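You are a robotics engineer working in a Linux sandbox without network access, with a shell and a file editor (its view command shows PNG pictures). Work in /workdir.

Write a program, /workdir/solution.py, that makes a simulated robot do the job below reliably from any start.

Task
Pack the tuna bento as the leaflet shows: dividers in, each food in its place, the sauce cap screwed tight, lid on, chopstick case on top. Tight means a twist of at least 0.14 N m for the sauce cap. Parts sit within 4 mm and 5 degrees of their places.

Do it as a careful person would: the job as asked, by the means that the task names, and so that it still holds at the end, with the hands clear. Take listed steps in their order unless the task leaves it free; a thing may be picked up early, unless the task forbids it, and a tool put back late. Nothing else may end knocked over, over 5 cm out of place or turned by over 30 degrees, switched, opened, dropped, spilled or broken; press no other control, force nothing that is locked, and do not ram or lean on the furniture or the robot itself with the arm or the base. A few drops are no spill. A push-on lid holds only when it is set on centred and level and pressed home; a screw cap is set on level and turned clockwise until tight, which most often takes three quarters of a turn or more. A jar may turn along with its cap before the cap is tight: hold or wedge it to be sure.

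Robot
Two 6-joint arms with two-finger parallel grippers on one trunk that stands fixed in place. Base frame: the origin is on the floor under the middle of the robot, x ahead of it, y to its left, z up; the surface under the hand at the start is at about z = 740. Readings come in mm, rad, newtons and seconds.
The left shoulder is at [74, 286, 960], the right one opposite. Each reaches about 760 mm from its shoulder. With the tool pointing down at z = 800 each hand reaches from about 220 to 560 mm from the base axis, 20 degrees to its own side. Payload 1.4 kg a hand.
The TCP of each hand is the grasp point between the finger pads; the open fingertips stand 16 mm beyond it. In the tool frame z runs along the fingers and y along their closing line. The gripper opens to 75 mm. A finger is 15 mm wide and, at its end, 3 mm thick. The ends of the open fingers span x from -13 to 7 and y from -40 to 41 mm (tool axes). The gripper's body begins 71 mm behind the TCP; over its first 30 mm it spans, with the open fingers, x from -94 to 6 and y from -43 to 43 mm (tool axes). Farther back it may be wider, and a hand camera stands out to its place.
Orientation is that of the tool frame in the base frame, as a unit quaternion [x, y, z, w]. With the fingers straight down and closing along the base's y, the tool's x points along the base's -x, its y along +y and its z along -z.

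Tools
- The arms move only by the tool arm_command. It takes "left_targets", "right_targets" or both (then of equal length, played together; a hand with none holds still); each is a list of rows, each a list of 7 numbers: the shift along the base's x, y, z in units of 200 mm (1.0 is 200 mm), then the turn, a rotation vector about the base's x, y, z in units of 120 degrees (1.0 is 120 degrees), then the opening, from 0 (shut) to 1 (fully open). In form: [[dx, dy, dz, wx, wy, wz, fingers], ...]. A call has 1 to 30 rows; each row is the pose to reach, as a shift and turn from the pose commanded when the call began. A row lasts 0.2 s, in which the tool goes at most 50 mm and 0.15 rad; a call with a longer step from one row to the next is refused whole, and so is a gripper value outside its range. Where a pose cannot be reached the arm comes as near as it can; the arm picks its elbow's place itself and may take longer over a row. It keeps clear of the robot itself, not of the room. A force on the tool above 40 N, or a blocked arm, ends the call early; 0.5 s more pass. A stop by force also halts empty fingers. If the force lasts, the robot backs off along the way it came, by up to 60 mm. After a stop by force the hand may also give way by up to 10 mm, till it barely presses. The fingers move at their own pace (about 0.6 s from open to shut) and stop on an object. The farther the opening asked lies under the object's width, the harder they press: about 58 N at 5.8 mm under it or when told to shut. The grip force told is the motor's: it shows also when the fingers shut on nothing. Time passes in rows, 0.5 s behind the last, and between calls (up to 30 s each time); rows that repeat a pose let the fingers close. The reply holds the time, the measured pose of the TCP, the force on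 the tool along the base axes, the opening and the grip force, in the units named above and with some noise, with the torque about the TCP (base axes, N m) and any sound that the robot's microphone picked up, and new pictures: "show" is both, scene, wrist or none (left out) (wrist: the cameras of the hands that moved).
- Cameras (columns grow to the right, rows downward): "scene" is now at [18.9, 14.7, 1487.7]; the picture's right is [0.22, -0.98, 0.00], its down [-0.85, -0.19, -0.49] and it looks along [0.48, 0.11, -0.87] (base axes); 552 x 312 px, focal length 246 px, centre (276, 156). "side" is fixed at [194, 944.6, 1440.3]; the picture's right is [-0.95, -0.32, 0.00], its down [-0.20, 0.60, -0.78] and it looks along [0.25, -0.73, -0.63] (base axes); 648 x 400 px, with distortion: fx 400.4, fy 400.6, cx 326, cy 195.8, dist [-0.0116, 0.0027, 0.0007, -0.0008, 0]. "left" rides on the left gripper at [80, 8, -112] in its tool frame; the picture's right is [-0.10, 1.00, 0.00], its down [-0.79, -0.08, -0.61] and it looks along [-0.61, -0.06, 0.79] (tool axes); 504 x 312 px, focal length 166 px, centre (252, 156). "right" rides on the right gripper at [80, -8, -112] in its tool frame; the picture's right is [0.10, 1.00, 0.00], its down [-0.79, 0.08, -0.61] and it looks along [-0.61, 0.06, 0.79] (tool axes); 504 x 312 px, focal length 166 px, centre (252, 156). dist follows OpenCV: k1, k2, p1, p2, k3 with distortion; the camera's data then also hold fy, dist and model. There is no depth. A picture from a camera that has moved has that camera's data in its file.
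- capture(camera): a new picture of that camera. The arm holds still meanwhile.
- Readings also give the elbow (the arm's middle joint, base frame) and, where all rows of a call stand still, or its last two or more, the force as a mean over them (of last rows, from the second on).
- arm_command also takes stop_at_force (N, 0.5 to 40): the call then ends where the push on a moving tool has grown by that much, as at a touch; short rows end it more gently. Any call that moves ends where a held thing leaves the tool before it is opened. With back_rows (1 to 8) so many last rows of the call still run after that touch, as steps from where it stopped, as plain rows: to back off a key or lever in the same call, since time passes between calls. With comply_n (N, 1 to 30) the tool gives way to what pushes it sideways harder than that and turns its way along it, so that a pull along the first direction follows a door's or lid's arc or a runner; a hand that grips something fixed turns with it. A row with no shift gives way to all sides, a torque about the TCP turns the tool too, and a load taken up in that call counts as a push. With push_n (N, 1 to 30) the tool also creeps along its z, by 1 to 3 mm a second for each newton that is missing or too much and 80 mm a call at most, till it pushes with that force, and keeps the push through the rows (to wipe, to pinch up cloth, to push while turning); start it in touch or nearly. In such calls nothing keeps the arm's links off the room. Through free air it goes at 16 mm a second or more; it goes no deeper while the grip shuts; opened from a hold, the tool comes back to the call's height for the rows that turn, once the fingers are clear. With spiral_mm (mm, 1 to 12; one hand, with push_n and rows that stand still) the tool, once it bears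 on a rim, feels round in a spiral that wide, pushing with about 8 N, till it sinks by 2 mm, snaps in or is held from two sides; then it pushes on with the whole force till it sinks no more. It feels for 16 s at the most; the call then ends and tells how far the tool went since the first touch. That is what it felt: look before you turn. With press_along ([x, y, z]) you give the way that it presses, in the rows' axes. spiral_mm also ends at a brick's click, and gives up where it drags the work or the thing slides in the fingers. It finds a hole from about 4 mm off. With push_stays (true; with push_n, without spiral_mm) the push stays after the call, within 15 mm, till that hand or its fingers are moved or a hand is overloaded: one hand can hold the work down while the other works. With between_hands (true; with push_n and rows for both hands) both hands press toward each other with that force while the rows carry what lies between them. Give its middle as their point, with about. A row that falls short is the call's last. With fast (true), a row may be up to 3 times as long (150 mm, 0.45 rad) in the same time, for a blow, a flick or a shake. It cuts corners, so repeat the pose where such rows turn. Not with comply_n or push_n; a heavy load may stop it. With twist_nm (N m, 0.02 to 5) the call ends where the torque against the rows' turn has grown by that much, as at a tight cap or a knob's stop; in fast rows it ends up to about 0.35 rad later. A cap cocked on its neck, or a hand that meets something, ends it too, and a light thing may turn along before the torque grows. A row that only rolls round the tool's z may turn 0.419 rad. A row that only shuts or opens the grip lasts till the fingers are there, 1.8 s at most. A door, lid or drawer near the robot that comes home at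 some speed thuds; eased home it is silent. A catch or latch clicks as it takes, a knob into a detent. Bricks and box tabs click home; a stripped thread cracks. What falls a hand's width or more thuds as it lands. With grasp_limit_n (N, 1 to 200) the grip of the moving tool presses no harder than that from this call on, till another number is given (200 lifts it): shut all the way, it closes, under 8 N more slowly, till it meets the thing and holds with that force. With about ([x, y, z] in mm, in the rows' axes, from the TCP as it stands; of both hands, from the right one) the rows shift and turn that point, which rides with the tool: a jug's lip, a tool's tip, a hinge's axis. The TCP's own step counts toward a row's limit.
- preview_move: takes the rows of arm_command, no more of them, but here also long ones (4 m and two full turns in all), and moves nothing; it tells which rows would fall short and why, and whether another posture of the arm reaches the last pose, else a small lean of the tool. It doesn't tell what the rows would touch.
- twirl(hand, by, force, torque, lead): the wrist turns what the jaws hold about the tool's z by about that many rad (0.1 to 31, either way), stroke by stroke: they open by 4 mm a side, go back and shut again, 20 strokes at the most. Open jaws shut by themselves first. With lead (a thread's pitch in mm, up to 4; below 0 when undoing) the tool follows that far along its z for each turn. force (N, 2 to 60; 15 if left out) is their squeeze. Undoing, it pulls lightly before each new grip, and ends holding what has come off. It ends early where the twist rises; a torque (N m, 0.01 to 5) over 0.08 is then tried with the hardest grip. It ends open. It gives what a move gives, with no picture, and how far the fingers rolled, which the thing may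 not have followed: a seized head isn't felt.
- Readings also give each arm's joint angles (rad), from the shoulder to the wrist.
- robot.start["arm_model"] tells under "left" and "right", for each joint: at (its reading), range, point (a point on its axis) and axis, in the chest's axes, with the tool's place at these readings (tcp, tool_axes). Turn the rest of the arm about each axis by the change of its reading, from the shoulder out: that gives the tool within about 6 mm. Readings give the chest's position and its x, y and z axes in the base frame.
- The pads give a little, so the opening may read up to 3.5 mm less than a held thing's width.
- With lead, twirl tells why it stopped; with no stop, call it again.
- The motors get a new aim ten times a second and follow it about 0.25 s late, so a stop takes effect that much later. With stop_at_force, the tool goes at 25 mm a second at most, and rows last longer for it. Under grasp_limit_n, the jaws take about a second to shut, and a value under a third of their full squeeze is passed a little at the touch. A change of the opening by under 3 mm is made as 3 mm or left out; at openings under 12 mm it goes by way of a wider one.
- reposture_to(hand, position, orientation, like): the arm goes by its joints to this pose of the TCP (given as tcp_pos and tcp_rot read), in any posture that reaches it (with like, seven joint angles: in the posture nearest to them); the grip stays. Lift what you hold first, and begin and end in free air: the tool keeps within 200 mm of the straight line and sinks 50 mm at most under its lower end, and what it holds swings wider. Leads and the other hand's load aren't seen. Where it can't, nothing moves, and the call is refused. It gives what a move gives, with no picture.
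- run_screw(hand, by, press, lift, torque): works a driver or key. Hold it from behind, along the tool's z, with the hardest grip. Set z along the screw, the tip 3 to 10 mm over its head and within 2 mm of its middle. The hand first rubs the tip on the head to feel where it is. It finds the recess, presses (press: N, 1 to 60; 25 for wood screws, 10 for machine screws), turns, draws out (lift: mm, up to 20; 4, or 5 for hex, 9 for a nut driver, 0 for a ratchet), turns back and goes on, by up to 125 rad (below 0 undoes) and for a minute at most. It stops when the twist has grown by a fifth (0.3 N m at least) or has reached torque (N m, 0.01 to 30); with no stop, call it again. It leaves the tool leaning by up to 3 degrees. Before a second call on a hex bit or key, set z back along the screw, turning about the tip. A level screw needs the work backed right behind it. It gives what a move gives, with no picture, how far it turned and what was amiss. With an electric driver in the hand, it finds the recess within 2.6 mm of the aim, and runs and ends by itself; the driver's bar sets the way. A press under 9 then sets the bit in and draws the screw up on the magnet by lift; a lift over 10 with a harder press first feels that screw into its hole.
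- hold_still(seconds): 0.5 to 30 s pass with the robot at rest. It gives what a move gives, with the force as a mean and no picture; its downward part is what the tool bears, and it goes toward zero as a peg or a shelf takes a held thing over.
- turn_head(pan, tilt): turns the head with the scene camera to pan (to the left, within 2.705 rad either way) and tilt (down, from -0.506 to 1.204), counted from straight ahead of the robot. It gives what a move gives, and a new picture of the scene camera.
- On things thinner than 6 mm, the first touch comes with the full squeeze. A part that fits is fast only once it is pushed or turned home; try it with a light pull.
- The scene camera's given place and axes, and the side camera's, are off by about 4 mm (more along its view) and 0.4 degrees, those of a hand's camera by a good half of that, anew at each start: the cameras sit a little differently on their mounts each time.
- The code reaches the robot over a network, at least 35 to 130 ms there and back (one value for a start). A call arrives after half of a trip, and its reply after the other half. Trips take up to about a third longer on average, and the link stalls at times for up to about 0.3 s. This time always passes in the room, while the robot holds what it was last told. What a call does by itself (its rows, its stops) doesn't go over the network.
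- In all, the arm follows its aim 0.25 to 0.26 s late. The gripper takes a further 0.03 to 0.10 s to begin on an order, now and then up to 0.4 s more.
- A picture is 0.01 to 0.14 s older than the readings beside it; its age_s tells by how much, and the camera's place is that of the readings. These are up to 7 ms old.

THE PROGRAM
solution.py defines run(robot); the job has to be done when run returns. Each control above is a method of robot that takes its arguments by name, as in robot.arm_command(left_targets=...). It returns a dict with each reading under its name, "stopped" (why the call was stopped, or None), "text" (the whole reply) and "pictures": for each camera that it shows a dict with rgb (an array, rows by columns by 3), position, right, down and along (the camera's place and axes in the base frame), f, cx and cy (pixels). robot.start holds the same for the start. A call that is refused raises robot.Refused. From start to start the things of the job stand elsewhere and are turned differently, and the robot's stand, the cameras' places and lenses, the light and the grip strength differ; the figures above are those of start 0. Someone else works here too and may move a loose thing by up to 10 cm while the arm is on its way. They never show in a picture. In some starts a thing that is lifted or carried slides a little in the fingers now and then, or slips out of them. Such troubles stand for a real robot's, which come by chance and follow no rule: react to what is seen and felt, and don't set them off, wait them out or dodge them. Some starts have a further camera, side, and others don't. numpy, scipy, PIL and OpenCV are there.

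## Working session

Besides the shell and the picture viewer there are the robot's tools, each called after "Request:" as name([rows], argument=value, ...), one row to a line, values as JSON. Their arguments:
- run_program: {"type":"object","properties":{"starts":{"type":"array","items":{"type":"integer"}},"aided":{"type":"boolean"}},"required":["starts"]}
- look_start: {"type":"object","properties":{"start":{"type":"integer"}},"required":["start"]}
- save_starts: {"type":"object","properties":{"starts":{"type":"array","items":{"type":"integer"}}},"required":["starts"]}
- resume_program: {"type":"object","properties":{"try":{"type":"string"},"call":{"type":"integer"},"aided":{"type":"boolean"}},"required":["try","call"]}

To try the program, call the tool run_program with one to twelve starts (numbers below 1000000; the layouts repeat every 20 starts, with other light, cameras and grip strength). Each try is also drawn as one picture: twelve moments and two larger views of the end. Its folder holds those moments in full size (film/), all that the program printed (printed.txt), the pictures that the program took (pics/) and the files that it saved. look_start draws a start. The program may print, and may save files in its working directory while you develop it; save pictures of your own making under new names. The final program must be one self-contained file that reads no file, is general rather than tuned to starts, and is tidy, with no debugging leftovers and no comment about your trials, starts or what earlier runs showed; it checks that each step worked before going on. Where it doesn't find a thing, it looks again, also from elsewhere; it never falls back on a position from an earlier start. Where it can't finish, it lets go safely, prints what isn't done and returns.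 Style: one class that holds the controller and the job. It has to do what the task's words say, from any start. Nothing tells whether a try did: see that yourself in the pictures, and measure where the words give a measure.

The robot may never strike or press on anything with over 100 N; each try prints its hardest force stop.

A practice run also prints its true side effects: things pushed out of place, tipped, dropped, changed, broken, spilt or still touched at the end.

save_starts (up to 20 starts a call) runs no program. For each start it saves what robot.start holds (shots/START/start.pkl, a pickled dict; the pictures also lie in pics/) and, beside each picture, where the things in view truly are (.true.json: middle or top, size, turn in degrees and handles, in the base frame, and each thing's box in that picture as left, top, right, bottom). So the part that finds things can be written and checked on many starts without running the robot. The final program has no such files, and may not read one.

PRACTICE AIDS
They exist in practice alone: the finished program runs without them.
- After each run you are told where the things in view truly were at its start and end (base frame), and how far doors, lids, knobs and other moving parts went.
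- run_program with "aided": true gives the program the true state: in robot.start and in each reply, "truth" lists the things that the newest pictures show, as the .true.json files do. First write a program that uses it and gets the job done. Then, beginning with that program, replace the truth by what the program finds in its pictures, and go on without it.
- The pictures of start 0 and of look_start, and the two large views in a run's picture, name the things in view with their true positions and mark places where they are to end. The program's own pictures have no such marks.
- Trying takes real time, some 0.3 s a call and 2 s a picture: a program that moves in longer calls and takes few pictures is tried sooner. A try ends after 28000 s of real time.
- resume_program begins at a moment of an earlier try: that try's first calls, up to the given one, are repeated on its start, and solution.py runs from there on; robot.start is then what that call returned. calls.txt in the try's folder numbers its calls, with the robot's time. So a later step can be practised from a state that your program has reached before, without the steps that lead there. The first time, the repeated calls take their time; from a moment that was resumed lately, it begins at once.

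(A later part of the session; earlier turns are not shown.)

Request:
run_program(starts=[360,361,362,363,385,387,388,389,410,411,412,413], aided=true)

```text
start 360: the program ran to its end; ended at 349 s after 153 calls; force stops 0; side effects: none; picture: runs/048_start360/film.png
truly, at the start (base frame, mm): bento box middle [547.0, 22.0, 775.0], turned -180.0 degrees; long divider middle [393.0, 70.0, 767.0], turned -90.0 degrees; bento lid middle [427.0, 489.0, 761.0], turned -2.0 degrees; short divider middle [355.0, 70.0, 767.0], turned -90.0 degrees; short divider middle [317.0, 70.0, 767.0], turned -90.0 degrees; rice ball middle [645.0, -111.0, 754.0], turned 19.0 degrees; omelette slice middle [560.0, -255.0, 761.0], turned -90.0 degrees; cucumber roll middle [280.0, -327.0, 758.0], turned -169.0 degrees; rice ball middle [650.0, -187.0, 755.0], turned 32.0 degrees; omelette slice middle [502.0, -339.0, 761.0], turned 98.0 degrees; cucumber roll middle [364.0, -145.0, 762.0], turned 75.0 degrees; seared tuna slice middle [410.0, -252.0, 758.0], turned -47.0 degrees; seared tuna slice middle [480.0, -215.0, 758.0], turned -90.0 degrees; seared tuna slice middle [560.0, -315.0, 758.0], turned -20.0 degrees; bean cup middle [575.0, -388.0, 757.0], turned -12.0 degrees; ginger cup middle [327.0, -72.0, 763.0], turned -1.0 degrees
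truly, at the end (base frame, mm): bento box middle [509.0, 263.0, 777.0], turned -91.0 degrees; long divider middle [393.0, 71.0, 767.0], turned -90.0 degrees; bento lid middle [427.0, 489.0, 761.0], turned -2.0 degrees; short divider middle [355.0, 70.0, 767.0], turned -90.0 degrees; short divider middle [317.0, 70.0, 767.0], turned -90.0 degrees; rice ball middle [645.0, -111.0, 754.0], turned 19.0 degrees; omelette slice middle [560.0, -255.0, 761.0], turned -90.0 degrees; cucumber roll middle [280.0, -327.0, 758.0], turned -169.0 degrees; rice ball middle [650.0, -187.0, 755.0], turned 32.0 degrees; omelette slice middle [502.0, -339.0, 761.0], turned 98.0 degrees; cucumber roll middle [364.0, -145.0, 762.0], turned 75.0 degrees; seared tuna slice middle [410.0, -252.0, 758.0], turned -47.0 degrees; seared tuna slice middle [480.0, -215.0, 758.0], turned -90.0 degrees; seared tuna slice middle [560.0, -315.0, 758.0], turned -20.0 degrees; bean cup middle [575.0, -388.0, 757.0], turned -12.0 degrees; ginger cup middle [327.0, -72.0, 763.0], turned -1.0 degrees
[153] t=349 done box KeyError: 'data' real 451 cpu 56

start 361: the program ran to its end; ended at 294 s after 129 calls; force stops 0; side effects: none; picture: runs/048_start361/film.png
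truly, at the start (base frame, mm): bento box middle [482.0, 255.0, 777.0], turned 80.0 degrees; long divider middle [343.0, 170.0, 767.0], turned -90.0 degrees; bento lid middle [364.0, 567.0, 761.0], turned -178.0 degrees; short divider middle [305.0, 170.0, 767.0], turned -90.0 degrees; short divider middle [267.0, 170.0, 767.0], turned -90.0 degrees; rice ball middle [608.0, -26.0, 754.0], turned 62.0 degrees; omelette slice middle [510.0, -155.0, 761.0], turned -90.0 degrees; cucumber roll middle [329.0, -116.0, 762.0], turned -41.0 degrees; rice ball middle [589.0, -168.0, 754.0], turned 172.0 degrees; omelette slice middle [396.0, -182.0, 761.0], turned -70.0 degrees; cucumber roll middle [460.0, -284.0, 757.0], turned 36.0 degrees; seared tuna slice middle [306.0, -287.0, 753.0], turned 54.0 degrees; seared tuna slice middle [430.0, -115.0, 758.0], turned -90.0 degrees; seared tuna slice middle [456.0, -175.0, 758.0], turned -3.0 degrees; bean cup middle [322.0, -199.0, 763.0], turned -81.0 degrees; ginger cup middle [280.0, -23.0, 763.0], turned -59.0 degrees
truly, at the end (base frame, mm): bento box middle [459.0, 305.0, 777.0], turned 90.0 degrees; long divider middle [343.0, 174.0, 767.0], turned -90.0 degrees; bento lid middle [364.0, 567.0, 761.0], turned -178.0 degrees; short divider middle [305.0, 170.0, 767.0], turned -90.0 degrees; short divider middle [267.0, 170.0, 767.0], turned -90.0 degrees; rice ball middle [608.0, -26.0, 754.0], turned 62.0 degrees; omelette slice middle [510.0, -155.0, 761.0], turned -90.0 degrees; cucumber roll middle [329.0, -116.0, 762.0], turned -41.0 degrees; rice ball middle [589.0, -168.0, 754.0], turned 172.0 degrees; omelette slice middle [396.0, -182.0, 761.0], turned -70.0 degrees; cucumber roll middle [460.0, -284.0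, 757.0], turned 36.0 degrees; seared tuna slice middle [306.0, -287.0, 753.0], turned 54.0 degrees; seared tuna slice middle [430.0, -115.0, 758.0], turned -90.0 degrees; seared tuna slice middle [456.0, -175.0, 758.0], turned -3.0 degrees; bean cup middle [322.0, -199.0, 763.0], turned -81.0 degrees; ginger cup middle [280.0, -23.0, 763.0], turned -59.0 degrees
[129] t=294 done box KeyError: 'data' real 374 cpu 44

start 362: the program ran to its end; ended at 362 s after 166 calls; force stops 0; side effects: none; picture: runs/048_start362/film.png
truly, at the start (base frame, mm): bento box middle [511.0, 63.0, 775.0], turned 166.0 degrees; long divider middle [343.0, 20.0, 767.0], turned -90.0 degrees; bento lid middle [440.0, 440.0, 761.0], turned 128.0 degrees; short divider middle [305.0, 20.0, 767.0], turned -90.0 degrees; short divider middle [267.0, 20.0, 767.0], turned -90.0 degrees; rice ball middle [586.0, -246.0, 754.0], turned -179.0 degrees; omelette slice middle [506.0, -267.0, 761.0], turned -69.0 degrees; cucumber roll middle [288.0, -438.0, 756.0], turned 46.0 degrees; rice ball middle [502.0, -103.0, 764.0], turned -106.0 degrees; omelette slice middle [540.0, -323.0, 761.0], turned -22.0 degrees; cucumber roll middle [419.0, -437.0, 756.0], turned -163.0 degrees; seared tuna slice middle [252.0, -195.0, 758.0], turned 42.0 degrees; seared tuna slice middle [388.0, -266.0, 758.0], turned 99.0 degrees; seared tuna slice middle [415.0, -386.0, 758.0], turned 88.0 degrees; bean cup middle [275.0, -375.0, 763.0], turned -39.0 degrees; ginger cup middle [352.0, -336.0, 763.0], turned -115.0 degrees
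truly, at the end (base frame, mm): bento box middle [456.0, 306.0, 777.0], turned -90.0 degrees; long divider middle [343.0, 18.0, 767.0], turned -90.0 degrees; bento lid middle [394.0, 589.0, 751.0], turned 165.0 degrees; short divider middle [305.0, 20.0, 767.0], turned -90.0 degrees; short divider middle [267.0, 20.0, 767.0], turned -90.0 degrees; rice ball middle [586.0, -246.0, 754.0], turned -179.0 degrees; omelette slice middle [506.0, -267.0, 761.0], turned -69.0 degrees; cucumber roll middle [288.0, -438.0, 756.0], turned 46.0 degrees; rice ball middle [502.0, -103.0, 764.0], turned -106.0 degrees; omelette slice middle [540.0, -323.0, 761.0], turned -22.0 degrees; cucumber roll middle [337.0, -467.0, 752.0], turned -103.0 degrees; seared tuna slice middle [252.0, -195.0, 758.0], turned 42.0 degrees; seared tuna slice middle [388.0, -266.0, 758.0], turned 99.0 degrees; seared tuna slice middle [415.0, -386.0, 758.0], turned 88.0 degrees; bean cup middle [275.0, -375.0, 763.0], turned -39.0 degrees; ginger cup middle [352.0, -336.0, 763.0], turned -116.0 degrees
[166] t=362 done box KeyError: 'data' real 453 cpu 56

start 363: the program ran to its end; ended at 507 s after 221 calls; force stops 0; side effects: none; picture: runs/048_start363/film.png
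truly, at the start (base frame, mm): bento box middle [562.0, 216.0, 777.0], turned -90.0 degrees; long divider middle [435.0, 217.0, 767.0], turned -90.0 degrees; bento lid middle [524.0, 598.0, 761.0], turned 168.0 degrees; short divider middle [397.0, 218.0, 767.0], turned -90.0 degrees; short divider middle [359.0, 218.0, 767.0], turned -90.0 degrees; rice ball middle [689.0, -12.0, 755.0], turned -10.0 degrees; omelette slice middle [615.0, -102.0, 761.0], turned -64.0 degrees; cucumber roll middle [338.0, -105.0, 762.0], turned -167.0 degrees; rice ball middle [636.0, -213.0, 764.0], turned 129.0 degrees; omelette slice middle [560.0, -201.0, 761.0], turned 59.0 degrees; cucumber roll middle [447.0, -34.0, 762.0], turned 105.0 degrees; seared tuna slice middle [399.0, -112.0, 758.0], turned -176.0 degrees; seared tuna slice middle [519.0, -68.0, 758.0], turned -90.0 degrees; seared tuna slice middle [504.0, -127.0, 758.0], turned 145.0 degrees; bean cup middle [360.0, 77.0, 763.0], turned -26.0 degrees; ginger cup middle [390.0, -193.0, 763.0], turned 129.0 degrees
truly, at the end (base frame, mm): bento box middle [480.0, 498.0, 777.0], turned -61.0 degrees; long divider middle [434.0, 218.0, 767.0], turned -90.0 degrees; bento lid middle [413.0, 813.0, 751.0], turned -90.0 degrees; short divider middle [397.0, 218.0, 767.0], turned -90.0 degrees; short divider middle [359.0, 218.0, 767.0], turned -90.0 degrees; rice ball middle [689.0, -12.0, 755.0], turned -10.0 degrees; omelette slice middle [615.0, -102.0, 761.0], turned -64.0 degrees; cucumber roll middle [338.0, -105.0, 762.0], turned -167.0 degrees; rice ball middle [636.0, -213.0, 764.0], turned 129.0 degrees; omelette slice middle [560.0, -201.0, 761.0], turned 59.0 degrees; cucumber roll middle [447.0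, -34.0, 762.0], turned 105.0 degrees; seared tuna slice middle [399.0, -112.0, 758.0], turned -176.0 degrees; seared tuna slice middle [519.0, -68.0, 758.0], turned -90.0 degrees; seared tuna slice middle [504.0, -127.0, 758.0], turned 145.0 degrees; bean cup middle [360.0, 77.0, 763.0], turned -26.0 degrees; ginger cup middle [390.0, -193.0, 763.0], turned 129.0 degrees
[221] t=507 done box KeyError: 'data' real 513 cpu 70

start 385: the program ran to its end; ended at 439 s after 215 calls; force stops 0; side effects: none; picture: runs/048_start385/film.png
truly, at the start (base frame, mm): bento box middle [636.0, 55.0, 775.0], turned -81.0 degrees; long divider middle [443.0, 70.0, 767.0], turned -90.0 degrees; bento lid middle [483.0, 439.0, 761.0], turned 9.0 degrees; short divider middle [405.0, 70.0, 767.0], turned -90.0 degrees; short divider middle [367.0, 70.0, 767.0], turned -90.0 degrees; rice ball middle [610.0, -161.0, 764.0], turned 117.0 degrees; omelette slice middle [637.0, -243.0, 761.0], turned -17.0 degrees; cucumber roll middle [367.0, -297.0, 762.0], turned 114.0 degrees; rice ball middle [687.0, -306.0, 760.0], turned 68.0 degrees; omelette slice middle [610.0, -315.0, 761.0], turned -90.0 degrees; cucumber roll middle [645.0, -381.0, 758.0], turned 115.0 degrees; seared tuna slice middle [373.0, -55.0, 758.0], turned -73.0 degrees; seared tuna slice middle [530.0, -215.0, 758.0], turned -90.0 degrees; seared tuna slice middle [531.0, -306.0, 758.0], turned -148.0 degrees; bean cup middle [487.0, -108.0, 763.0], turned -155.0 degrees; ginger cup middle [437.0, -385.0, 758.0], turned 140.0 degrees
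truly, at the end (base frame, mm): bento box middle [494.0, 356.0, 777.0], turned -91.0 degrees; long divider middle [494.0, 355.0, 777.0], turned -91.0 degrees; bento lid middle [422.0, 652.0, 751.0], turned 90.0 degrees; short divider middle [405.0, 70.0, 767.0], turned -90.0 degrees; short divider middle [367.0, 70.0, 767.0], turned -90.0 degrees; rice ball middle [610.0, -161.0, 764.0], turned 117.0 degrees; omelette slice middle [637.0, -243.0, 761.0], turned -17.0 degrees; cucumber roll middle [367.0, -297.0, 762.0], turned 114.0 degrees; rice ball middle [687.0, -306.0, 760.0], turned 68.0 degrees; omelette slice middle [610.0, -315.0, 761.0], turned -90.0 degrees; cucumber roll middle [645.0, -381.0, 758.0], turned 115.0 degrees; seared tuna slice middle [373.0, -55.0, 758.0], turned -73.0 degrees; seared tuna slice middle [530.0, -215.0, 758.0], turned -90.0 degrees; seared tuna slice middle [531.0, -306.0, 758.0], turned -148.0 degrees; bean cup middle [487.0, -108.0, 763.0], turned -155.0 degrees; ginger cup middle [437.0, -385.0, 758.0], turned 139.0 degrees
[215] t=439 done box KeyError: 'data' real 571 cpu 85

start 387: the program ran to its end; ended at 349 s after 168 calls; force stops 0; side effects: none; picture: runs/048_start387/film.png
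truly, at the start (base frame, mm): bento box middle [541.0, 205.0, 777.0], turned 71.0 degrees; long divider middle [386.0, 221.0, 767.0], turned -89.0 degrees; bento lid middle [442.0, 655.0, 761.0], turned -97.0 degrees; short divider middle [348.0, 221.0, 767.0], turned -89.0 degrees; short divider middle [310.0, 220.0, 767.0], turned -89.0 degrees; rice ball middle [538.0, -6.0, 764.0], turned 19.0 degrees; omelette slice middle [490.0, -179.0, 761.0], turned -167.0 degrees; cucumber roll middle [328.0, -101.0, 762.0], turned 112.0 degrees; rice ball middle [644.0, 12.0, 755.0], turned -162.0 degrees; omelette slice middle [440.0, -184.0, 761.0], turned 24.0 degrees; cucumber roll middle [294.0, -26.0, 762.0], turned 102.0 degrees; seared tuna slice middle [401.0, -62.0, 758.0], turned -88.0 degrees; seared tuna slice middle [469.0, -58.0, 758.0], turned -69.0 degrees; seared tuna slice middle [478.0, -122.0, 758.0], turned -89.0 degrees; bean cup middle [596.0, -231.0, 758.0], turned -122.0 degrees; ginger cup middle [373.0, -214.0, 763.0], turned 157.0 degrees
truly, at the end (base frame, mm): bento box middle [502.0, 282.0, 777.0], turned 91.0 degrees; long divider middle [502.0, 281.0, 777.0], turned -89.0 degrees; bento lid middle [442.0, 655.0, 761.0], turned -97.0 degrees; short divider middle [348.0, 221.0, 767.0], turned -89.0 degrees; short divider middle [308.0, 222.0, 773.0], turned -91.0 degrees; rice ball middle [538.0, -6.0, 764.0], turned 19.0 degrees; omelette slice middle [490.0, -179.0, 761.0], turned -167.0 degrees; cucumber roll middle [328.0, -101.0, 762.0], turned 112.0 degrees; rice ball middle [644.0, 12.0, 755.0], turned -162.0 degrees; omelette slice middle [440.0, -184.0, 761.0], turned 24.0 degrees; cucumber roll middle [294.0, -26.0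, 762.0], turned 102.0 degrees; seared tuna slice middle [401.0, -62.0, 758.0], turned -88.0 degrees; seared tuna slice middle [469.0, -58.0, 758.0], turned -69.0 degrees; seared tuna slice middle [478.0, -122.0, 758.0], turned -89.0 degrees; bean cup middle [596.0, -231.0, 758.0], turned -122.0 degrees; ginger cup middle [373.0, -214.0, 763.0], turned 157.0 degrees
[168] t=349 done box KeyError: 'data' real 426 cpu 44

start 388: the program ran to its end; ended at 442 s after 201 calls; force stops 0; side effects: none; picture: runs/048_start388/film.png
truly, at the start (base frame, mm): bento box middle [614.0, 114.0, 775.0], turned -171.0 degrees; long divider middle [443.0, 120.0, 767.0], turned -90.0 degrees; bento lid middle [503.0, 538.0, 761.0], turned 150.0 degrees; short divider middle [405.0, 120.0, 767.0], turned -90.0 degrees; short divider middle [367.0, 120.0, 767.0], turned -90.0 degrees; rice ball middle [701.0, -94.0, 754.0], turned 81.0 degrees; omelette slice middle [610.0, -205.0, 761.0], turned -90.0 degrees; cucumber roll middle [356.0, -77.0, 762.0], turned -100.0 degrees; rice ball middle [704.0, -297.0, 754.0], turned 11.0 degrees; omelette slice middle [579.0, -286.0, 761.0], turned 30.0 degrees; cucumber roll middle [380.0, -11.0, 762.0], turned -110.0 degrees; seared tuna slice middle [444.0, -332.0, 754.0], turned 123.0 degrees; seared tuna slice middle [550.0, -157.0, 758.0], turned 51.0 degrees; seared tuna slice middle [526.0, -294.0, 758.0], turned 21.0 degrees; bean cup middle [532.0, -59.0, 763.0], turned -96.0 degrees; ginger cup middle [321.0, 9.0, 757.0], turned -8.0 degrees
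truly, at the end (base frame, mm): bento box middle [468.0, 400.0, 777.0], turned -76.0 degrees; long divider middle [468.0, 400.0, 777.0], turned -76.0 degrees; bento lid middle [421.0, 699.0, 751.0], turned -90.0 degrees; short divider middle [405.0, 120.0, 767.0], turned -90.0 degrees; short divider middle [367.0, 120.0, 767.0], turned -90.0 degrees; rice ball middle [701.0, -94.0, 754.0], turned 81.0 degrees; omelette slice middle [610.0, -205.0, 761.0], turned -90.0 degrees; cucumber roll middle [356.0, -77.0, 762.0], turned -100.0 degrees; rice ball middle [704.0, -297.0, 754.0], turned 11.0 degrees; omelette slice middle [579.0, -286.0, 761.0], turned 30.0 degrees; cucumber roll middle [380.0, -11.0, 762.0], turned -110.0 degrees; seared tuna slice middle [444.0, -332.0, 754.0], turned 122.0 degrees; seared tuna slice middle [550.0, -157.0, 758.0], turned 51.0 degrees; seared tuna slice middle [526.0, -294.0, 758.0], turned 21.0 degrees; bean cup middle [532.0, -59.0, 763.0], turned -96.0 degrees; ginger cup middle [321.0, 9.0, 757.0], turned -8.0 degrees
[201] t=442 done box KeyError: 'data' real 539 cpu 68

start 389: the program ran to its end; ended at 509 s after 269 calls; force stops 0; side effects: none; picture: runs/048_start389/film.png
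truly, at the start (base frame, mm): bento box middle [594.0, 48.0, 777.0], turned 93.0 degrees; long divider middle [443.0, 20.0, 767.0], turned -90.0 degrees; bento lid middle [535.0, 408.0, 761.0], turned 70.0 degrees; short divider middle [405.0, 20.0, 767.0], turned -90.0 degrees; short divider middle [367.0, 20.0, 767.0], turned -90.0 degrees; rice ball middle [703.0, -304.0, 754.0], turned 133.0 degrees; omelette slice middle [610.0, -305.0, 761.0], turned -90.0 degrees; cucumber roll middle [367.0, -351.0, 762.0], turned -24.0 degrees; rice ball middle [558.0, -446.0, 755.0], turned -78.0 degrees; omelette slice middle [610.0, -365.0, 761.0], turned -90.0 degrees; cucumber roll middle [363.0, -148.0, 762.0], turned -31.0 degrees; seared tuna slice middle [439.0, -235.0, 758.0], turned 55.0 degrees; seared tuna slice middle [595.0, -262.0, 758.0], turned -70.0 degrees; seared tuna slice middle [531.0, -348.0, 758.0], turned -28.0 degrees; bean cup middle [657.0, -435.0, 758.0], turned 76.0 degrees; ginger cup middle [364.0, -214.0, 763.0], turned 103.0 degrees
truly, at the end (base frame, mm): bento box middle [483.0, 304.0, 777.0], turned 91.0 degrees; long divider middle [483.0, 303.0, 777.0], turned -89.0 degrees; bento lid middle [414.0, 604.0, 751.0], turned 90.0 degrees; short divider middle [405.0, 20.0, 767.0], turned -90.0 degrees; short divider middle [367.0, 20.0, 767.0], turned -90.0 degrees; rice ball middle [703.0, -304.0, 754.0], turned 133.0 degrees; omelette slice middle [610.0, -305.0, 761.0], turned -90.0 degrees; cucumber roll middle [367.0, -351.0, 762.0], turned -24.0 degrees; rice ball middle [558.0, -446.0, 755.0], turned -78.0 degrees; omelette slice middle [610.0, -365.0, 761.0], turned -90.0 degrees; cucumber roll middle [363.0, -148.0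, 762.0], turned -31.0 degrees; seared tuna slice middle [439.0, -235.0, 758.0], turned 55.0 degrees; seared tuna slice middle [595.0, -262.0, 758.0], turned -70.0 degrees; seared tuna slice middle [531.0, -348.0, 758.0], turned -28.0 degrees; bean cup middle [657.0, -435.0, 758.0], turned 76.0 degrees; ginger cup middle [364.0, -214.0, 763.0], turned 103.0 degrees
[269] t=509 done box KeyError: 'data' real 551 cpu 65

start 410: the program ran to its end; ended at 473 s after 227 calls; force stops 0; side effects: none; picture: runs/048_start410/film.png
truly, at the start (base frame, mm): bento box middle [625.0, 52.0, 777.0], turned -91.0 degrees; long divider middle [498.0, 53.0, 767.0], turned -91.0 degrees; bento lid middle [534.0, 442.0, 761.0], turned 82.0 degrees; short divider middle [460.0, 53.0, 767.0], turned -91.0 degrees; short divider middle [422.0, 54.0, 767.0], turned -91.0 degrees; rice ball middle [643.0, -121.0, 764.0], turned 156.0 degrees; omelette slice middle [560.0, -352.0, 761.0], turned 30.0 degrees; cucumber roll middle [383.0, -68.0, 758.0], turned -99.0 degrees; rice ball middle [738.0, -346.0, 754.0], turned 3.0 degrees; omelette slice middle [625.0, -345.0, 761.0], turned 129.0 degrees; cucumber roll middle [480.0, -173.0, 762.0], turned -135.0 degrees; seared tuna slice middle [579.0, -129.0, 758.0], turned -114.0 degrees; seared tuna slice middle [553.0, -285.0, 758.0], turned 39.0 degrees; seared tuna slice middle [653.0, -281.0, 758.0], turned 8.0 degrees; bean cup middle [443.0, -258.0, 763.0], turned -95.0 degrees; ginger cup middle [392.0, -255.0, 763.0], turned 175.0 degrees
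truly, at the end (base frame, mm): bento box middle [502.0, 353.0, 777.0], turned -90.0 degrees; long divider middle [502.0, 352.0, 777.0], turned 90.0 degrees; bento lid middle [475.0, 638.0, 751.0], turned 89.0 degrees; short divider middle [460.0, 53.0, 767.0], turned -91.0 degrees; short divider middle [502.0, 312.0, 777.0], turned 0.0 degrees; rice ball middle [643.0, -121.0, 764.0], turned 156.0 degrees; omelette slice middle [560.0, -352.0, 761.0], turned 30.0 degrees; cucumber roll middle [383.0, -68.0, 758.0], turned -99.0 degrees; rice ball middle [738.0, -346.0, 754.0], turned 3.0 degrees; omelette slice middle [625.0, -345.0, 761.0], turned 129.0 degrees; cucumber roll middle [480.0, -173.0, 762.0], turned -135.0 degrees; seared tuna slice middle [579.0, -129.0, 758.0], turned -114.0 degrees; seared tuna slice middle [553.0, -285.0, 758.0], turned 39.0 degrees; seared tuna slice middle [653.0, -281.0, 758.0], turned 8.0 degrees; bean cup middle [443.0, -258.0, 763.0], turned -95.0 degrees; ginger cup middle [392.0, -255.0, 763.0], turned 175.0 degrees
[227] t=473 done box KeyError: 'data' real 581 cpu 79

start 411: the program ran to its end; ended at 429 s after 216 calls; force stops 0; side effects: none; picture: runs/048_start411/film.png
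truly, at the start (base frame, mm): bento box middle [568.0, 113.0, 775.0], turned 92.0 degrees; long divider middle [393.0, 120.0, 767.0], turned -90.0 degrees; bento lid middle [480.0, 498.0, 761.0], turned -75.0 degrees; short divider middle [355.0, 120.0, 767.0], turned -90.0 degrees; short divider middle [317.0, 120.0, 767.0], turned -90.0 degrees; rice ball middle [560.0, -75.0, 764.0], turned -90.0 degrees; omelette slice middle [557.0, -168.0, 761.0], turned 162.0 degrees; cucumber roll middle [338.0, -261.0, 762.0], turned -6.0 degrees; rice ball middle [657.0, -124.0, 755.0], turned 20.0 degrees; omelette slice middle [560.0, -265.0, 761.0], turned -90.0 degrees; cucumber roll middle [345.0, -126.0, 762.0], turned 2.0 degrees; seared tuna slice middle [333.0, -64.0, 758.0], turned 95.0 degrees; seared tuna slice middle [480.0, -165.0, 758.0], turned -90.0 degrees; seared tuna slice middle [503.0, -233.0, 758.0], turned 159.0 degrees; bean cup middle [484.0, -95.0, 763.0], turned -132.0 degrees; ginger cup middle [424.0, -218.0, 763.0], turned 95.0 degrees
truly, at the end (base frame, mm): bento box middle [481.0, 373.0, 777.0], turned 105.0 degrees; long divider middle [481.0, 374.0, 777.0], turned -75.0 degrees; bento lid middle [414.0, 636.0, 757.0], turned -83.0 degrees; short divider middle [355.0, 120.0, 767.0], turned -90.0 degrees; short divider middle [491.0, 336.0, 777.0], turned 15.0 degrees; rice ball middle [560.0, -75.0, 764.0], turned -90.0 degrees; omelette slice middle [557.0, -168.0, 761.0], turned 162.0 degrees; cucumber roll middle [338.0, -261.0, 762.0], turned -6.0 degrees; rice ball middle [657.0, -124.0, 755.0], turned 20.0 degrees; omelette slice middle [560.0, -265.0, 761.0], turned -90.0 degrees; cucumber roll middle [345.0, -126.0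, 762.0], turned 2.0 degrees; seared tuna slice middle [333.0, -64.0, 758.0], turned 95.0 degrees; seared tuna slice middle [480.0, -165.0, 758.0], turned -90.0 degrees; seared tuna slice middle [503.0, -233.0, 758.0], turned 159.0 degrees; bean cup middle [484.0, -95.0, 763.0], turned -132.0 degrees; ginger cup middle [424.0, -218.0, 763.0], turned 95.0 degrees
[216] t=429 done box KeyError: 'data' real 526 cpu 66

start 412: the program ran to its end; ended at 464 s after 245 calls; force stops 0; side effects: none; picture: runs/048_start412/film.png
truly, at the start (base frame, mm): bento box middle [570.0, 120.0, 777.0], turned -90.0 degrees; long divider middle [443.0, 120.0, 767.0], turned -90.0 degrees; bento lid middle [555.0, 468.0, 761.0], turned 12.0 degrees; short divider middle [405.0, 120.0, 767.0], turned -90.0 degrees; short divider middle [367.0, 120.0, 767.0], turned -90.0 degrees; rice ball middle [685.0, -145.0, 760.0], turned -133.0 degrees; omelette slice middle [597.0, -209.0, 761.0], turned 122.0 degrees; cucumber roll middle [325.0, 71.0, 757.0], turned 162.0 degrees; rice ball middle [686.0, -312.0, 754.0], turned -4.0 degrees; omelette slice middle [653.0, -246.0, 761.0], turned -180.0 degrees; cucumber roll middle [450.0, -139.0, 762.0], turned -90.0 degrees; seared tuna slice middle [356.0, -44.0, 758.0], turned -120.0 degrees; seared tuna slice middle [500.0, -194.0, 758.0], turned 51.0 degrees; seared tuna slice middle [507.0, -300.0, 758.0], turned 5.0 degrees; bean cup middle [452.0, -302.0, 763.0], turned -126.0 degrees; ginger cup middle [520.0, -86.0, 763.0], turned -64.0 degrees
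truly, at the end (base frame, mm): bento box middle [472.0, 402.0, 777.0], turned -76.0 degrees; long divider middle [473.0, 401.0, 777.0], turned -76.0 degrees; bento lid middle [416.0, 703.0, 751.0], turned 90.0 degrees; short divider middle [420.0, 121.0, 761.0], turned -90.0 degrees; short divider middle [483.0, 362.0, 777.0], turned 14.0 degrees; rice ball middle [685.0, -145.0, 760.0], turned -133.0 degrees; omelette slice middle [597.0, -209.0, 761.0], turned 122.0 degrees; cucumber roll middle [325.0, 71.0, 757.0], turned 162.0 degrees; rice ball middle [686.0, -312.0, 754.0], turned -4.0 degrees; omelette slice middle [653.0, -246.0, 761.0], turned -180.0 degrees; cucumber roll middle [450.0, -139.0, 762.0], turned -90.0 degrees; seared tuna slice middle [356.0, -44.0, 758.0], turned -120.0 degrees; seared tuna slice middle [500.0, -194.0, 758.0], turned 51.0 degrees; seared tuna slice middle [507.0, -300.0, 758.0], turned 5.0 degrees; bean cup middle [452.0, -302.0, 763.0], turned -126.0 degrees; ginger cup middle [520.0, -86.0, 763.0], turned -64.0 degrees
[245] t=464 done box KeyError: 'data' real 543 cpu 66

start 413: the program ran to its end; ended at 445 s after 248 calls; force stops 0; side effects: none; picture: runs/048_start413/film.png
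truly, at the start (base frame, mm): bento box middle [506.0, 69.0, 775.0], turned -13.0 degrees; long divider middle [343.0, 20.0, 767.0], turned -90.0 degrees; bento lid middle [418.0, 441.0, 761.0], turned -178.0 degrees; short divider middle [305.0, 20.0, 767.0], turned -90.0 degrees; short divider middle [267.0, 20.0, 767.0], turned -90.0 degrees; rice ball middle [596.0, -368.0, 755.0], turned 5.0 degrees; omelette slice middle [486.0, -332.0, 761.0], turned 89.0 degrees; cucumber roll middle [440.0, -143.0, 762.0], turned -164.0 degrees; rice ball middle [602.0, -179.0, 754.0], turned -78.0 degrees; omelette slice middle [517.0, -395.0, 761.0], turned -95.0 degrees; cucumber roll middle [357.0, -343.0, 762.0], turned 163.0 degrees; seared tuna slice middle [369.0, -142.0, 758.0], turned 101.0 degrees; seared tuna slice middle [430.0, -265.0, 758.0], turned -90.0 degrees; seared tuna slice middle [430.0, -325.0, 758.0], turned -90.0 degrees; bean cup middle [287.0, -280.0, 763.0], turned 65.0 degrees; ginger cup middle [427.0, -433.0, 758.0], turned 48.0 degrees
truly, at the end (base frame, mm): bento box middle [461.0, 273.0, 777.0], turned 90.0 degrees; long divider middle [461.0, 273.0, 777.0], turned 90.0 degrees; bento lid middle [326.0, 600.0, 751.0], turned -90.0 degrees; short divider middle [305.0, 20.0, 767.0], turned -90.0 degrees; short divider middle [462.0, 313.0, 777.0], turned 0.0 degrees; rice ball middle [596.0, -368.0, 755.0], turned 5.0 degrees; omelette slice middle [486.0, -332.0, 761.0], turned 89.0 degrees; cucumber roll middle [440.0, -143.0, 762.0], turned -164.0 degrees; rice ball middle [602.0, -179.0, 754.0], turned -78.0 degrees; omelette slice middle [517.0, -395.0, 761.0], turned -95.0 degrees; cucumber roll middle [357.0, -343.0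, 762.0], turned 163.0 degrees; seared tuna slice middle [369.0, -142.0, 758.0], turned 101.0 degrees; seared tuna slice middle [430.0, -265.0, 758.0], turned -90.0 degrees; seared tuna slice middle [430.0, -325.0, 758.0], turned -90.0 degrees; bean cup middle [287.0, -280.0, 763.0], turned 65.0 degrees; ginger cup middle [427.0, -433.0, 758.0], turned 48.0 degrees
[248] t=445 done box KeyError: 'data' real 539 cpu 53
```

```bash
cd /workdir && for n in 387 412 361 385; do grep "DROP\|TRUE" runs/048_start$n/log.txt | cut -c1-200; done; grep -h DROP runs/048*/log.txt | awk '{printf "%.0f ",$NF}'; python tmp/v4.py -k1.07 048_387:163 048_387:166 048_387:168 048_412:240 048_412:243 048_412:245; sed -n '/^def search/,/^$/p' src/15_vision.py; sed -n '/^def lengthwise/,/^def [a-z]*(/p' src/15_vision.py | head -30
```

```text
[154] t=323 DROP short divider 29.363581354640786
[156] t=326 TRUE [([348.0, 221.0, 767.0], -89.0, 0), ([308.0, 222.0, 773.0], -91.0, 4)]
[162] t=335 TRUE [158, 160, 162] [([348.0, 221.0, 767.0], -89.0, 0), ([308.0, 222.0, 773.0], -91.0, 4)]
[168] t=349 TRUE [164, 166, 168] [([348.0, 221.0, 767.0], -89.0, 0), ([308.0, 222.0, 773.0], -91.0, 4)]
    s.say('TRUE',[(t['centre'],t['yaw'],t['tilt']) for t in s.truth(th.kind)]); s.check_hold(hand)
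[231] t=439 DROP short divider 40.44992919163607
[233] t=443 TRUE [([420.0, 121.0, 761.0], -90.0, 90), ([483.0, 362.0, 777.0], 14.0, 0)]
[239] t=454 TRUE [235, 237, 239] [([420.0, 121.0, 761.0], -90.0, 90), ([483.0, 362.0, 777.0], 14.0, 0)]
[245] t=464 TRUE [241, 243, 245] [([420.0, 121.0, 761.0], -90.0, 90), ([483.0, 362.0, 777.0], 14.0, 0)]
    s.say('TRUE',[(t['centre'],t['yaw'],t['tilt']) for t in s.truth(th.kind)]); s.check_hold(hand)
[115] t=271 DROP long divider 30.211750065676103
[117] t=274 TRUE [([343.0, 174.0, 767.0], -90.0, 0)]
[123] t=284 TRUE [119, 121, 123] [([343.0, 174.0, 767.0], -90.0, 0)]
[129] t=294 TRUE [125, 127, 129] [([343.0, 174.0, 767.0], -90.0, 0)]
    s.say('TRUE',[(t['centre'],t['yaw'],t['tilt']) for t in s.truth(th.kind)]); s.check_hold(hand)
[201] t=416 DROP short divider 28.342656924813472
[203] t=420 TRUE [([405.0, 70.0, 767.0], -90.0, 0), ([367.0, 70.0, 767.0], -90.0, 1)]
[209] t=429 TRUE [205, 207, 209] [([405.0, 70.0, 767.0], -90.0, 0), ([367.0, 70.0, 767.0], -90.0, 0)]
[215] t=439 TRUE [211, 213, 215] [([405.0, 70.0, 767.0], -90.0, 0), ([367.0, 70.0, 767.0], -90.0, 0)]
    s.say('TRUE',[(t['centre'],t['yaw'],t['tilt']) for t in s.truth(th.kind)]); s.check_hold(hand)
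48 30 23 48 28 29 24 18 33 22 40 19 def search(view, shape, pose, cov, blocks, rng, rounds=5, count=160):
    """The pose near this one (camera frame; cov in the shape's own) that the colours speak for most.

def lengthwise(view, shape, pose):
    """How far along its length a divider lies from this pose, by where its top ceases to differ from what lies on
    either side of it.  It is 0 unless the camera is over one end, and that shows clearly."""
    eye, steps = inv(pose)[:3, 3], np.arange(-24, 25)
    lines = np.c_[tuple(grid(np.sign(eye[0]) * (shape.half[0] + steps), [-6, 0, 6], shape.half[2]))].reshape(-1, 3, 3)
    pixels = project(view, carry(pose, lines)).astype(np.float32)
    if unit(eye - lines)[..., 2].min() < 0.85 or eye[2] > 220 or not look_up(view, pixels[:36])[1].all():
        return 0
    colour = cv2.remap(view.colour, pixels[..., 0], pixels[..., 1], cv2.INTER_LINEAR, borderMode=cv2.BORDER_REPLICATE)
    contrast = norm(np.diff(colour, axis=1), axis=2).min(1)
    top = np.clip(contrast / (0.45 * np.median(contrast[:12]) + 3) - 1, -0.7, 0.7)
    last = np.argmax(np.cumsum(top)[4:-5]) + 4
    return np.sign(eye[0]) * steps[last] * (min(top[:last + 1].mean(), -top[last + 1:].mean()) > 0.4)


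def swivel(view, pose):
```

View /workdir/tmp/a.png

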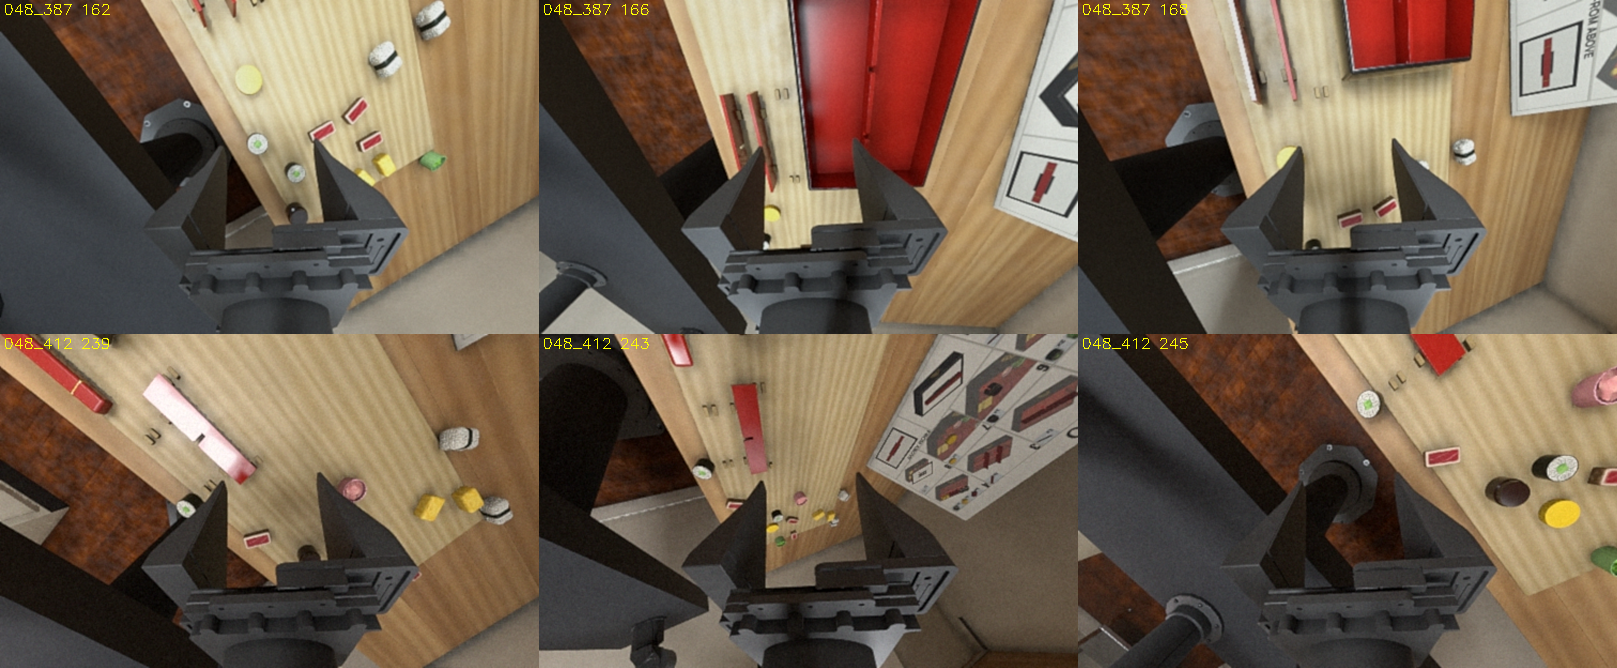

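```bash
cd /workdir && sed -n '/^def search/,/^def lengthwise/p' src/15_vision.py | head -120; sed -n '/^def solid/,/^def block/p' src/10_shapes.py
```

```text
def search(view, shape, pose, cov, blocks, rng, rounds=5, count=160):
    """The pose near this one (camera frame; cov in the shape's own) that the colours speak for most.

    Returns the pose, the agreeing area in square mm and the share of the visible area that agrees.
    """
    def rate(steps):
        return np.array(agreement(view, shape, pose @ twist(steps), blocks)) * (max(pose[2, 3], 30) / view.f)**2

    size = 4 * np.prod(np.sort(shape.half)[1:])
    root = np.linalg.cholesky(cov + 1e-10 * np.eye(6))
    mean, spread = np.zeros(6), 1.3 * np.eye(6)
    for _ in range(rounds):
        draws = np.vstack([mean, mean + rng.standard_normal((count, 6)) @ spread.T])
        merit = 40 * rate(draws @ root.T)[0] / size - (draws**2).sum(1) / 2
        best = draws[np.argsort(-merit)[:count // 10]]
        mean = np.average(best, 0, np.linspace(1, 0.1, len(best)))
        spread = np.linalg.cholesky(np.cov(best.T) + 0.1 * spread @ spread.T)
    area, cover = rate((root @ mean)[None])[:, 0]
    return pose @ twist(root @ mean), area, area / max(cover, 0.15 * size)


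def edge_points(view, shape, pose, blocks):
    """Points along the edges that show at this pose, their normals in the picture, and the faces on either side."""
    facing = ((inv(pose)[:3, 3] - shape.middle) * shape.normal).sum(1) > 0
    sides = np.where(facing[shape.sides[:, :1]], shape.sides, shape.sides[:, ::-1])
    crease = facing[sides[:, 1]] | shape.lined
    shows = facing[sides[:, 0]] & (~crease | (np.diff(shape.material[sides])[:, 0] != 0))
    length = np.cumsum(norm(shape.ends[:, 1] - shape.ends[:, 0], axis=1) * shows)
    count = int(np.clip(length[-1] / 2, 2, 240))
    along = (np.arange(count) + 0.5) / count * length[-1]
    edge = np.searchsorted(length, along)
    tangent = unit(shape.ends[edge, 1] - shape.ends[edge, 0])
    points = shape.ends[edge, 1] - tangent * (length[edge] - along)[:, None]
    seen = carry(pose, points)
    pixels = project(view, seen)
    normal = unit(project(view, carry(pose, points + tangent)) - pixels)[:, ::-1] * [1, -1]
    inward = project(view, carry(pose, points + unit(shape.middle[sides[edge, 0]] - points))) - pixels
    normal *= -np.sign((inward * normal).sum(1, keepdims=True))
    keep = look_up(view, pixels)[1] & (seen[:, 2] > 30) & ~hidden(np.zeros(3), seen, blocks)
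    keep &= ~behind_wall(shape, pose, points)
    return points[keep], pixels[keep], normal[keep], shape.material[sides[edge[keep]]], crease[edge[keep]]


def find_edges(view, shape, pixels, normal, materials, crease, reach, sharp=False):
    """Offset of the picture's edge along each normal, and its weight.

    The materials' likeness tells roughly where the edge is; the steepest change of colour tells exactly.
    With sharp, any strong change of colour counts too: shade and mirroring disguise the materials.
    A ridge is lighter than what lies beside it, and a lining begins where the picture turns red.
    """
    steps = np.arange(-reach - 3, reach + 3.01, 0.5)
    line = (pixels[:, None] + normal[:, None] * steps[:, None]).astype(np.float32)
    bins, seen = look_up(view, line)
    colour = cv2.remap(view.colour, line[..., 0], line[..., 1], cv2.INTER_CUBIC, borderMode=cv2.BORDER_REPLICATE)
    belongs = np.where(crease[:, None], (LIKENESS[materials[:, :1], bins] - LIKENESS[materials[:, 1:], bins]) / 2,
                       LIKENESS[np.unique(shape.material)[:, None, None], bins].max(0))
    drop = sum(belongs[:, 6 - k:len(steps) - 6 - k] - belongs[:, 6 + k:len(steps) - 6 + k] for k in (1, 2, 3, 4)) / 8
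    if sharp:
        contrast = norm(colour[:, 3:-9] - colour[:, 9:-3], axis=2) / (colour[:, 6:-6, 2] + 15)
        drop = np.maximum(drop, 0.3 * drop) + 0.7 * np.tanh(contrast / 0.4)
    ridge = (materials == MATERIALS.index('ridge')) @ [1, -1]
    light = np.log(colour[..., 2].clip(0) + 15) * ridge[:, None]
    drop = np.where(ridge[:, None], np.tanh((light[:, 3:-9] - light[:, 9:-3]) / 0.3), drop)
    rows = np.arange(len(pixels))[:, None]
    rough = (drop * (1 - 0.3 * (steps[6:-6] / reach)**2)).argmax(1)[:, None] + 6
    near = colour[rows, rough + np.arange(-6, 7)]
    change = near[:, 2:5].sum(1) - near[:, 8:11].sum(1)
    if shape.lined:
        change = np.where(ridge[:, None], ridge[:, None] * [0, 0.5, 1], [-1, 0, 0])
    profile = (near * unit(change)[:, None]).sum(-1)
    slope = profile[:, :-4] - profile[:, 4:]
    peak = slope[:, 1:-1].argmax(1)[:, None] + 1
    before, top, after = slope[rows, peak + [-1, 0, 1]].T
    offset = steps[rough + peak - 4][:, 0] + (before - after) / 4 / np.minimum(before - 2 * top + after, -1e-3)
    good = (top > 4) & (top >= np.maximum(before, after)) & seen[rows, rough + [-3, 3]].all(1)
    good &= drop[rows, rough - 6][:, 0] > 0.25
    return np.where(good, offset, 0), good / (0.3 + abs(ridge) + 5 / np.maximum(top, 1))**2


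def fit_edges(view, shape, pose, cov, blocks, reaches=(4, 3, 2, 2)):
    """Fits the shape's edges, starting from a pose (camera frame) that is known within cov.

    Returns the pose that the edges alone ask for, its information matrix and the share of edge points found.
    A seventh unknown takes up how much blur widens the outline.
    """
    prior = np.zeros((7, 7))
    prior[:6, :6], prior[6, 6] = inv(cov + 1e-8 * np.eye(6)), 1 / 0.45**2
    state = np.zeros(7)
    for reach in reaches:
        now = pose @ twist(state[:6])
        points, pixels, normal, materials, crease = edge_points(view, shape, now, blocks)
        if len(points) < 12:
            return pose, np.zeros((6, 6)), 0.0
        offset, weight = find_edges(view, shape, pixels, normal, materials, crease, reach, shape.sharp)
        seen = carry(now, points)
        pull = np.c_[normal, -(normal * seen[:, :2]).sum(1) / seen[:, 2]] * view.f / seen[:, 2:] @ now[:3, :3]
        slopes = np.c_[pull, np.cross(points, pull), ~crease | shape.lined]
        wanted = offset + slopes[:, :6] @ state[:6]
        for _ in range(4):
            miss = wanted - slopes @ state
            weighted = slopes.T * weight * min(1, 60 / len(points)) / (1 + (miss / (0.25 * reach))**2)
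            info, force = weighted @ slopes, weighted @ wanted
            state = np.linalg.solve(info + prior, force)
    hits, across = (weight > 0) & (abs(wanted - slopes @ state) < 0.9), abs(pull[:, 0]) > abs(pull[:, 1])
    worth = np.where((materials == MATERIALS.index('ridge')).any(1), 0.35, 1)
    share = min([hits @ worth / worth.sum()] + [1.4 * hits[some] @ worth[some] / worth[some].sum()
                                                for some in (across, ~across) if shape.lined and some.sum() > 25])
    blur = info[:6, 6] / (info[6, 6] + prior[6, 6])
    info, force = info[:6, :6] - np.outer(blur, info[6, :6]), force[:6] - blur * force[6]
    return pose @ twist(np.linalg.solve(info + 1e-3 * prior[:6, :6], force + 1e-3 * prior[:6, :6] @ state[:6])), \
        info, share


def centre_on(view, shape, pose):
    """Centres the outline of a thing's top on the bright patch that a view from straight above shows there.

    Shade makes the patch smaller than the top, so all sides may lie inward by the same unknown amount.
    Returns the pose (camera frame) and the contrast at the outline.
    """
    x, y, _ = shape.half
def solid(rings, place=np.eye(4), traced=None, posts=slice(None)):
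    """Faces and edges of a stack of rounded rectangles.

    A ring is (half x, half y, corner radius, z, material up to the next ring).  traced names the rings
    whose edges are to be looked for, and posts the bands between them whose upright edges are; all, if left out.
    """
    angle = (np.arange(4)[:, None] + np.linspace(0, 1, 7)).ravel() * np.pi / 2
    corner = np.repeat([[1, 1], [-1, 1], [-1, -1], [1, -1]], 7, 0)
    rim = np.c_[np.cos(angle), np.sin(angle)]
    nodes = np.array([carry(place, np.c_[corner * [x - r, y - r] + r * rim, np.full(28, z)])
                      for x, y, r, z, _ in rings])
    after = np.roll(nodes, -1, 1)
    faces = np.stack([nodes[:-1], after[:-1], after[1:], nodes[1:]], 2).reshape(-1, 4, 3)
    index = np.arange(len(faces)).reshape(-1, 28)
    area = norm(np.cross(faces[:, 2] - faces[:, 0], faces[:, 3] - faces[:, 1]), axis=1) / 2
    pairs = [(nodes[k, j], after[k, j], index[k - 1, j], index[k, j])
             for k in traced or range(1, len(rings) - 1) for j in range(28)]
    for k, band in list(enumerate(index))[posts]:
        wide = [j for j in range(28) if area[band[j]] > 1e-6]
        pairs += [(nodes[k, j], nodes[k + 1, j], band[before], band[j]) for before, j in zip(np.roll(wide, 1), wide)]
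    pairs = [pair for pair in pairs if area[list(pair[2:])].min() > 1e-6]
    return SimpleNamespace(faces=faces, area=area, ends=np.array([pair[:2] for pair in pairs]).reshape(-1, 2, 3),
                           sides=np.array([pair[2:] for pair in pairs], int).reshape(-1, 2),
                           material=np.repeat([MATERIALS.index(ring[4]) for ring in rings[:-1]], 28))


def block(x, y, r, z, material, place=np.eye(4), bevel=0.0):
```

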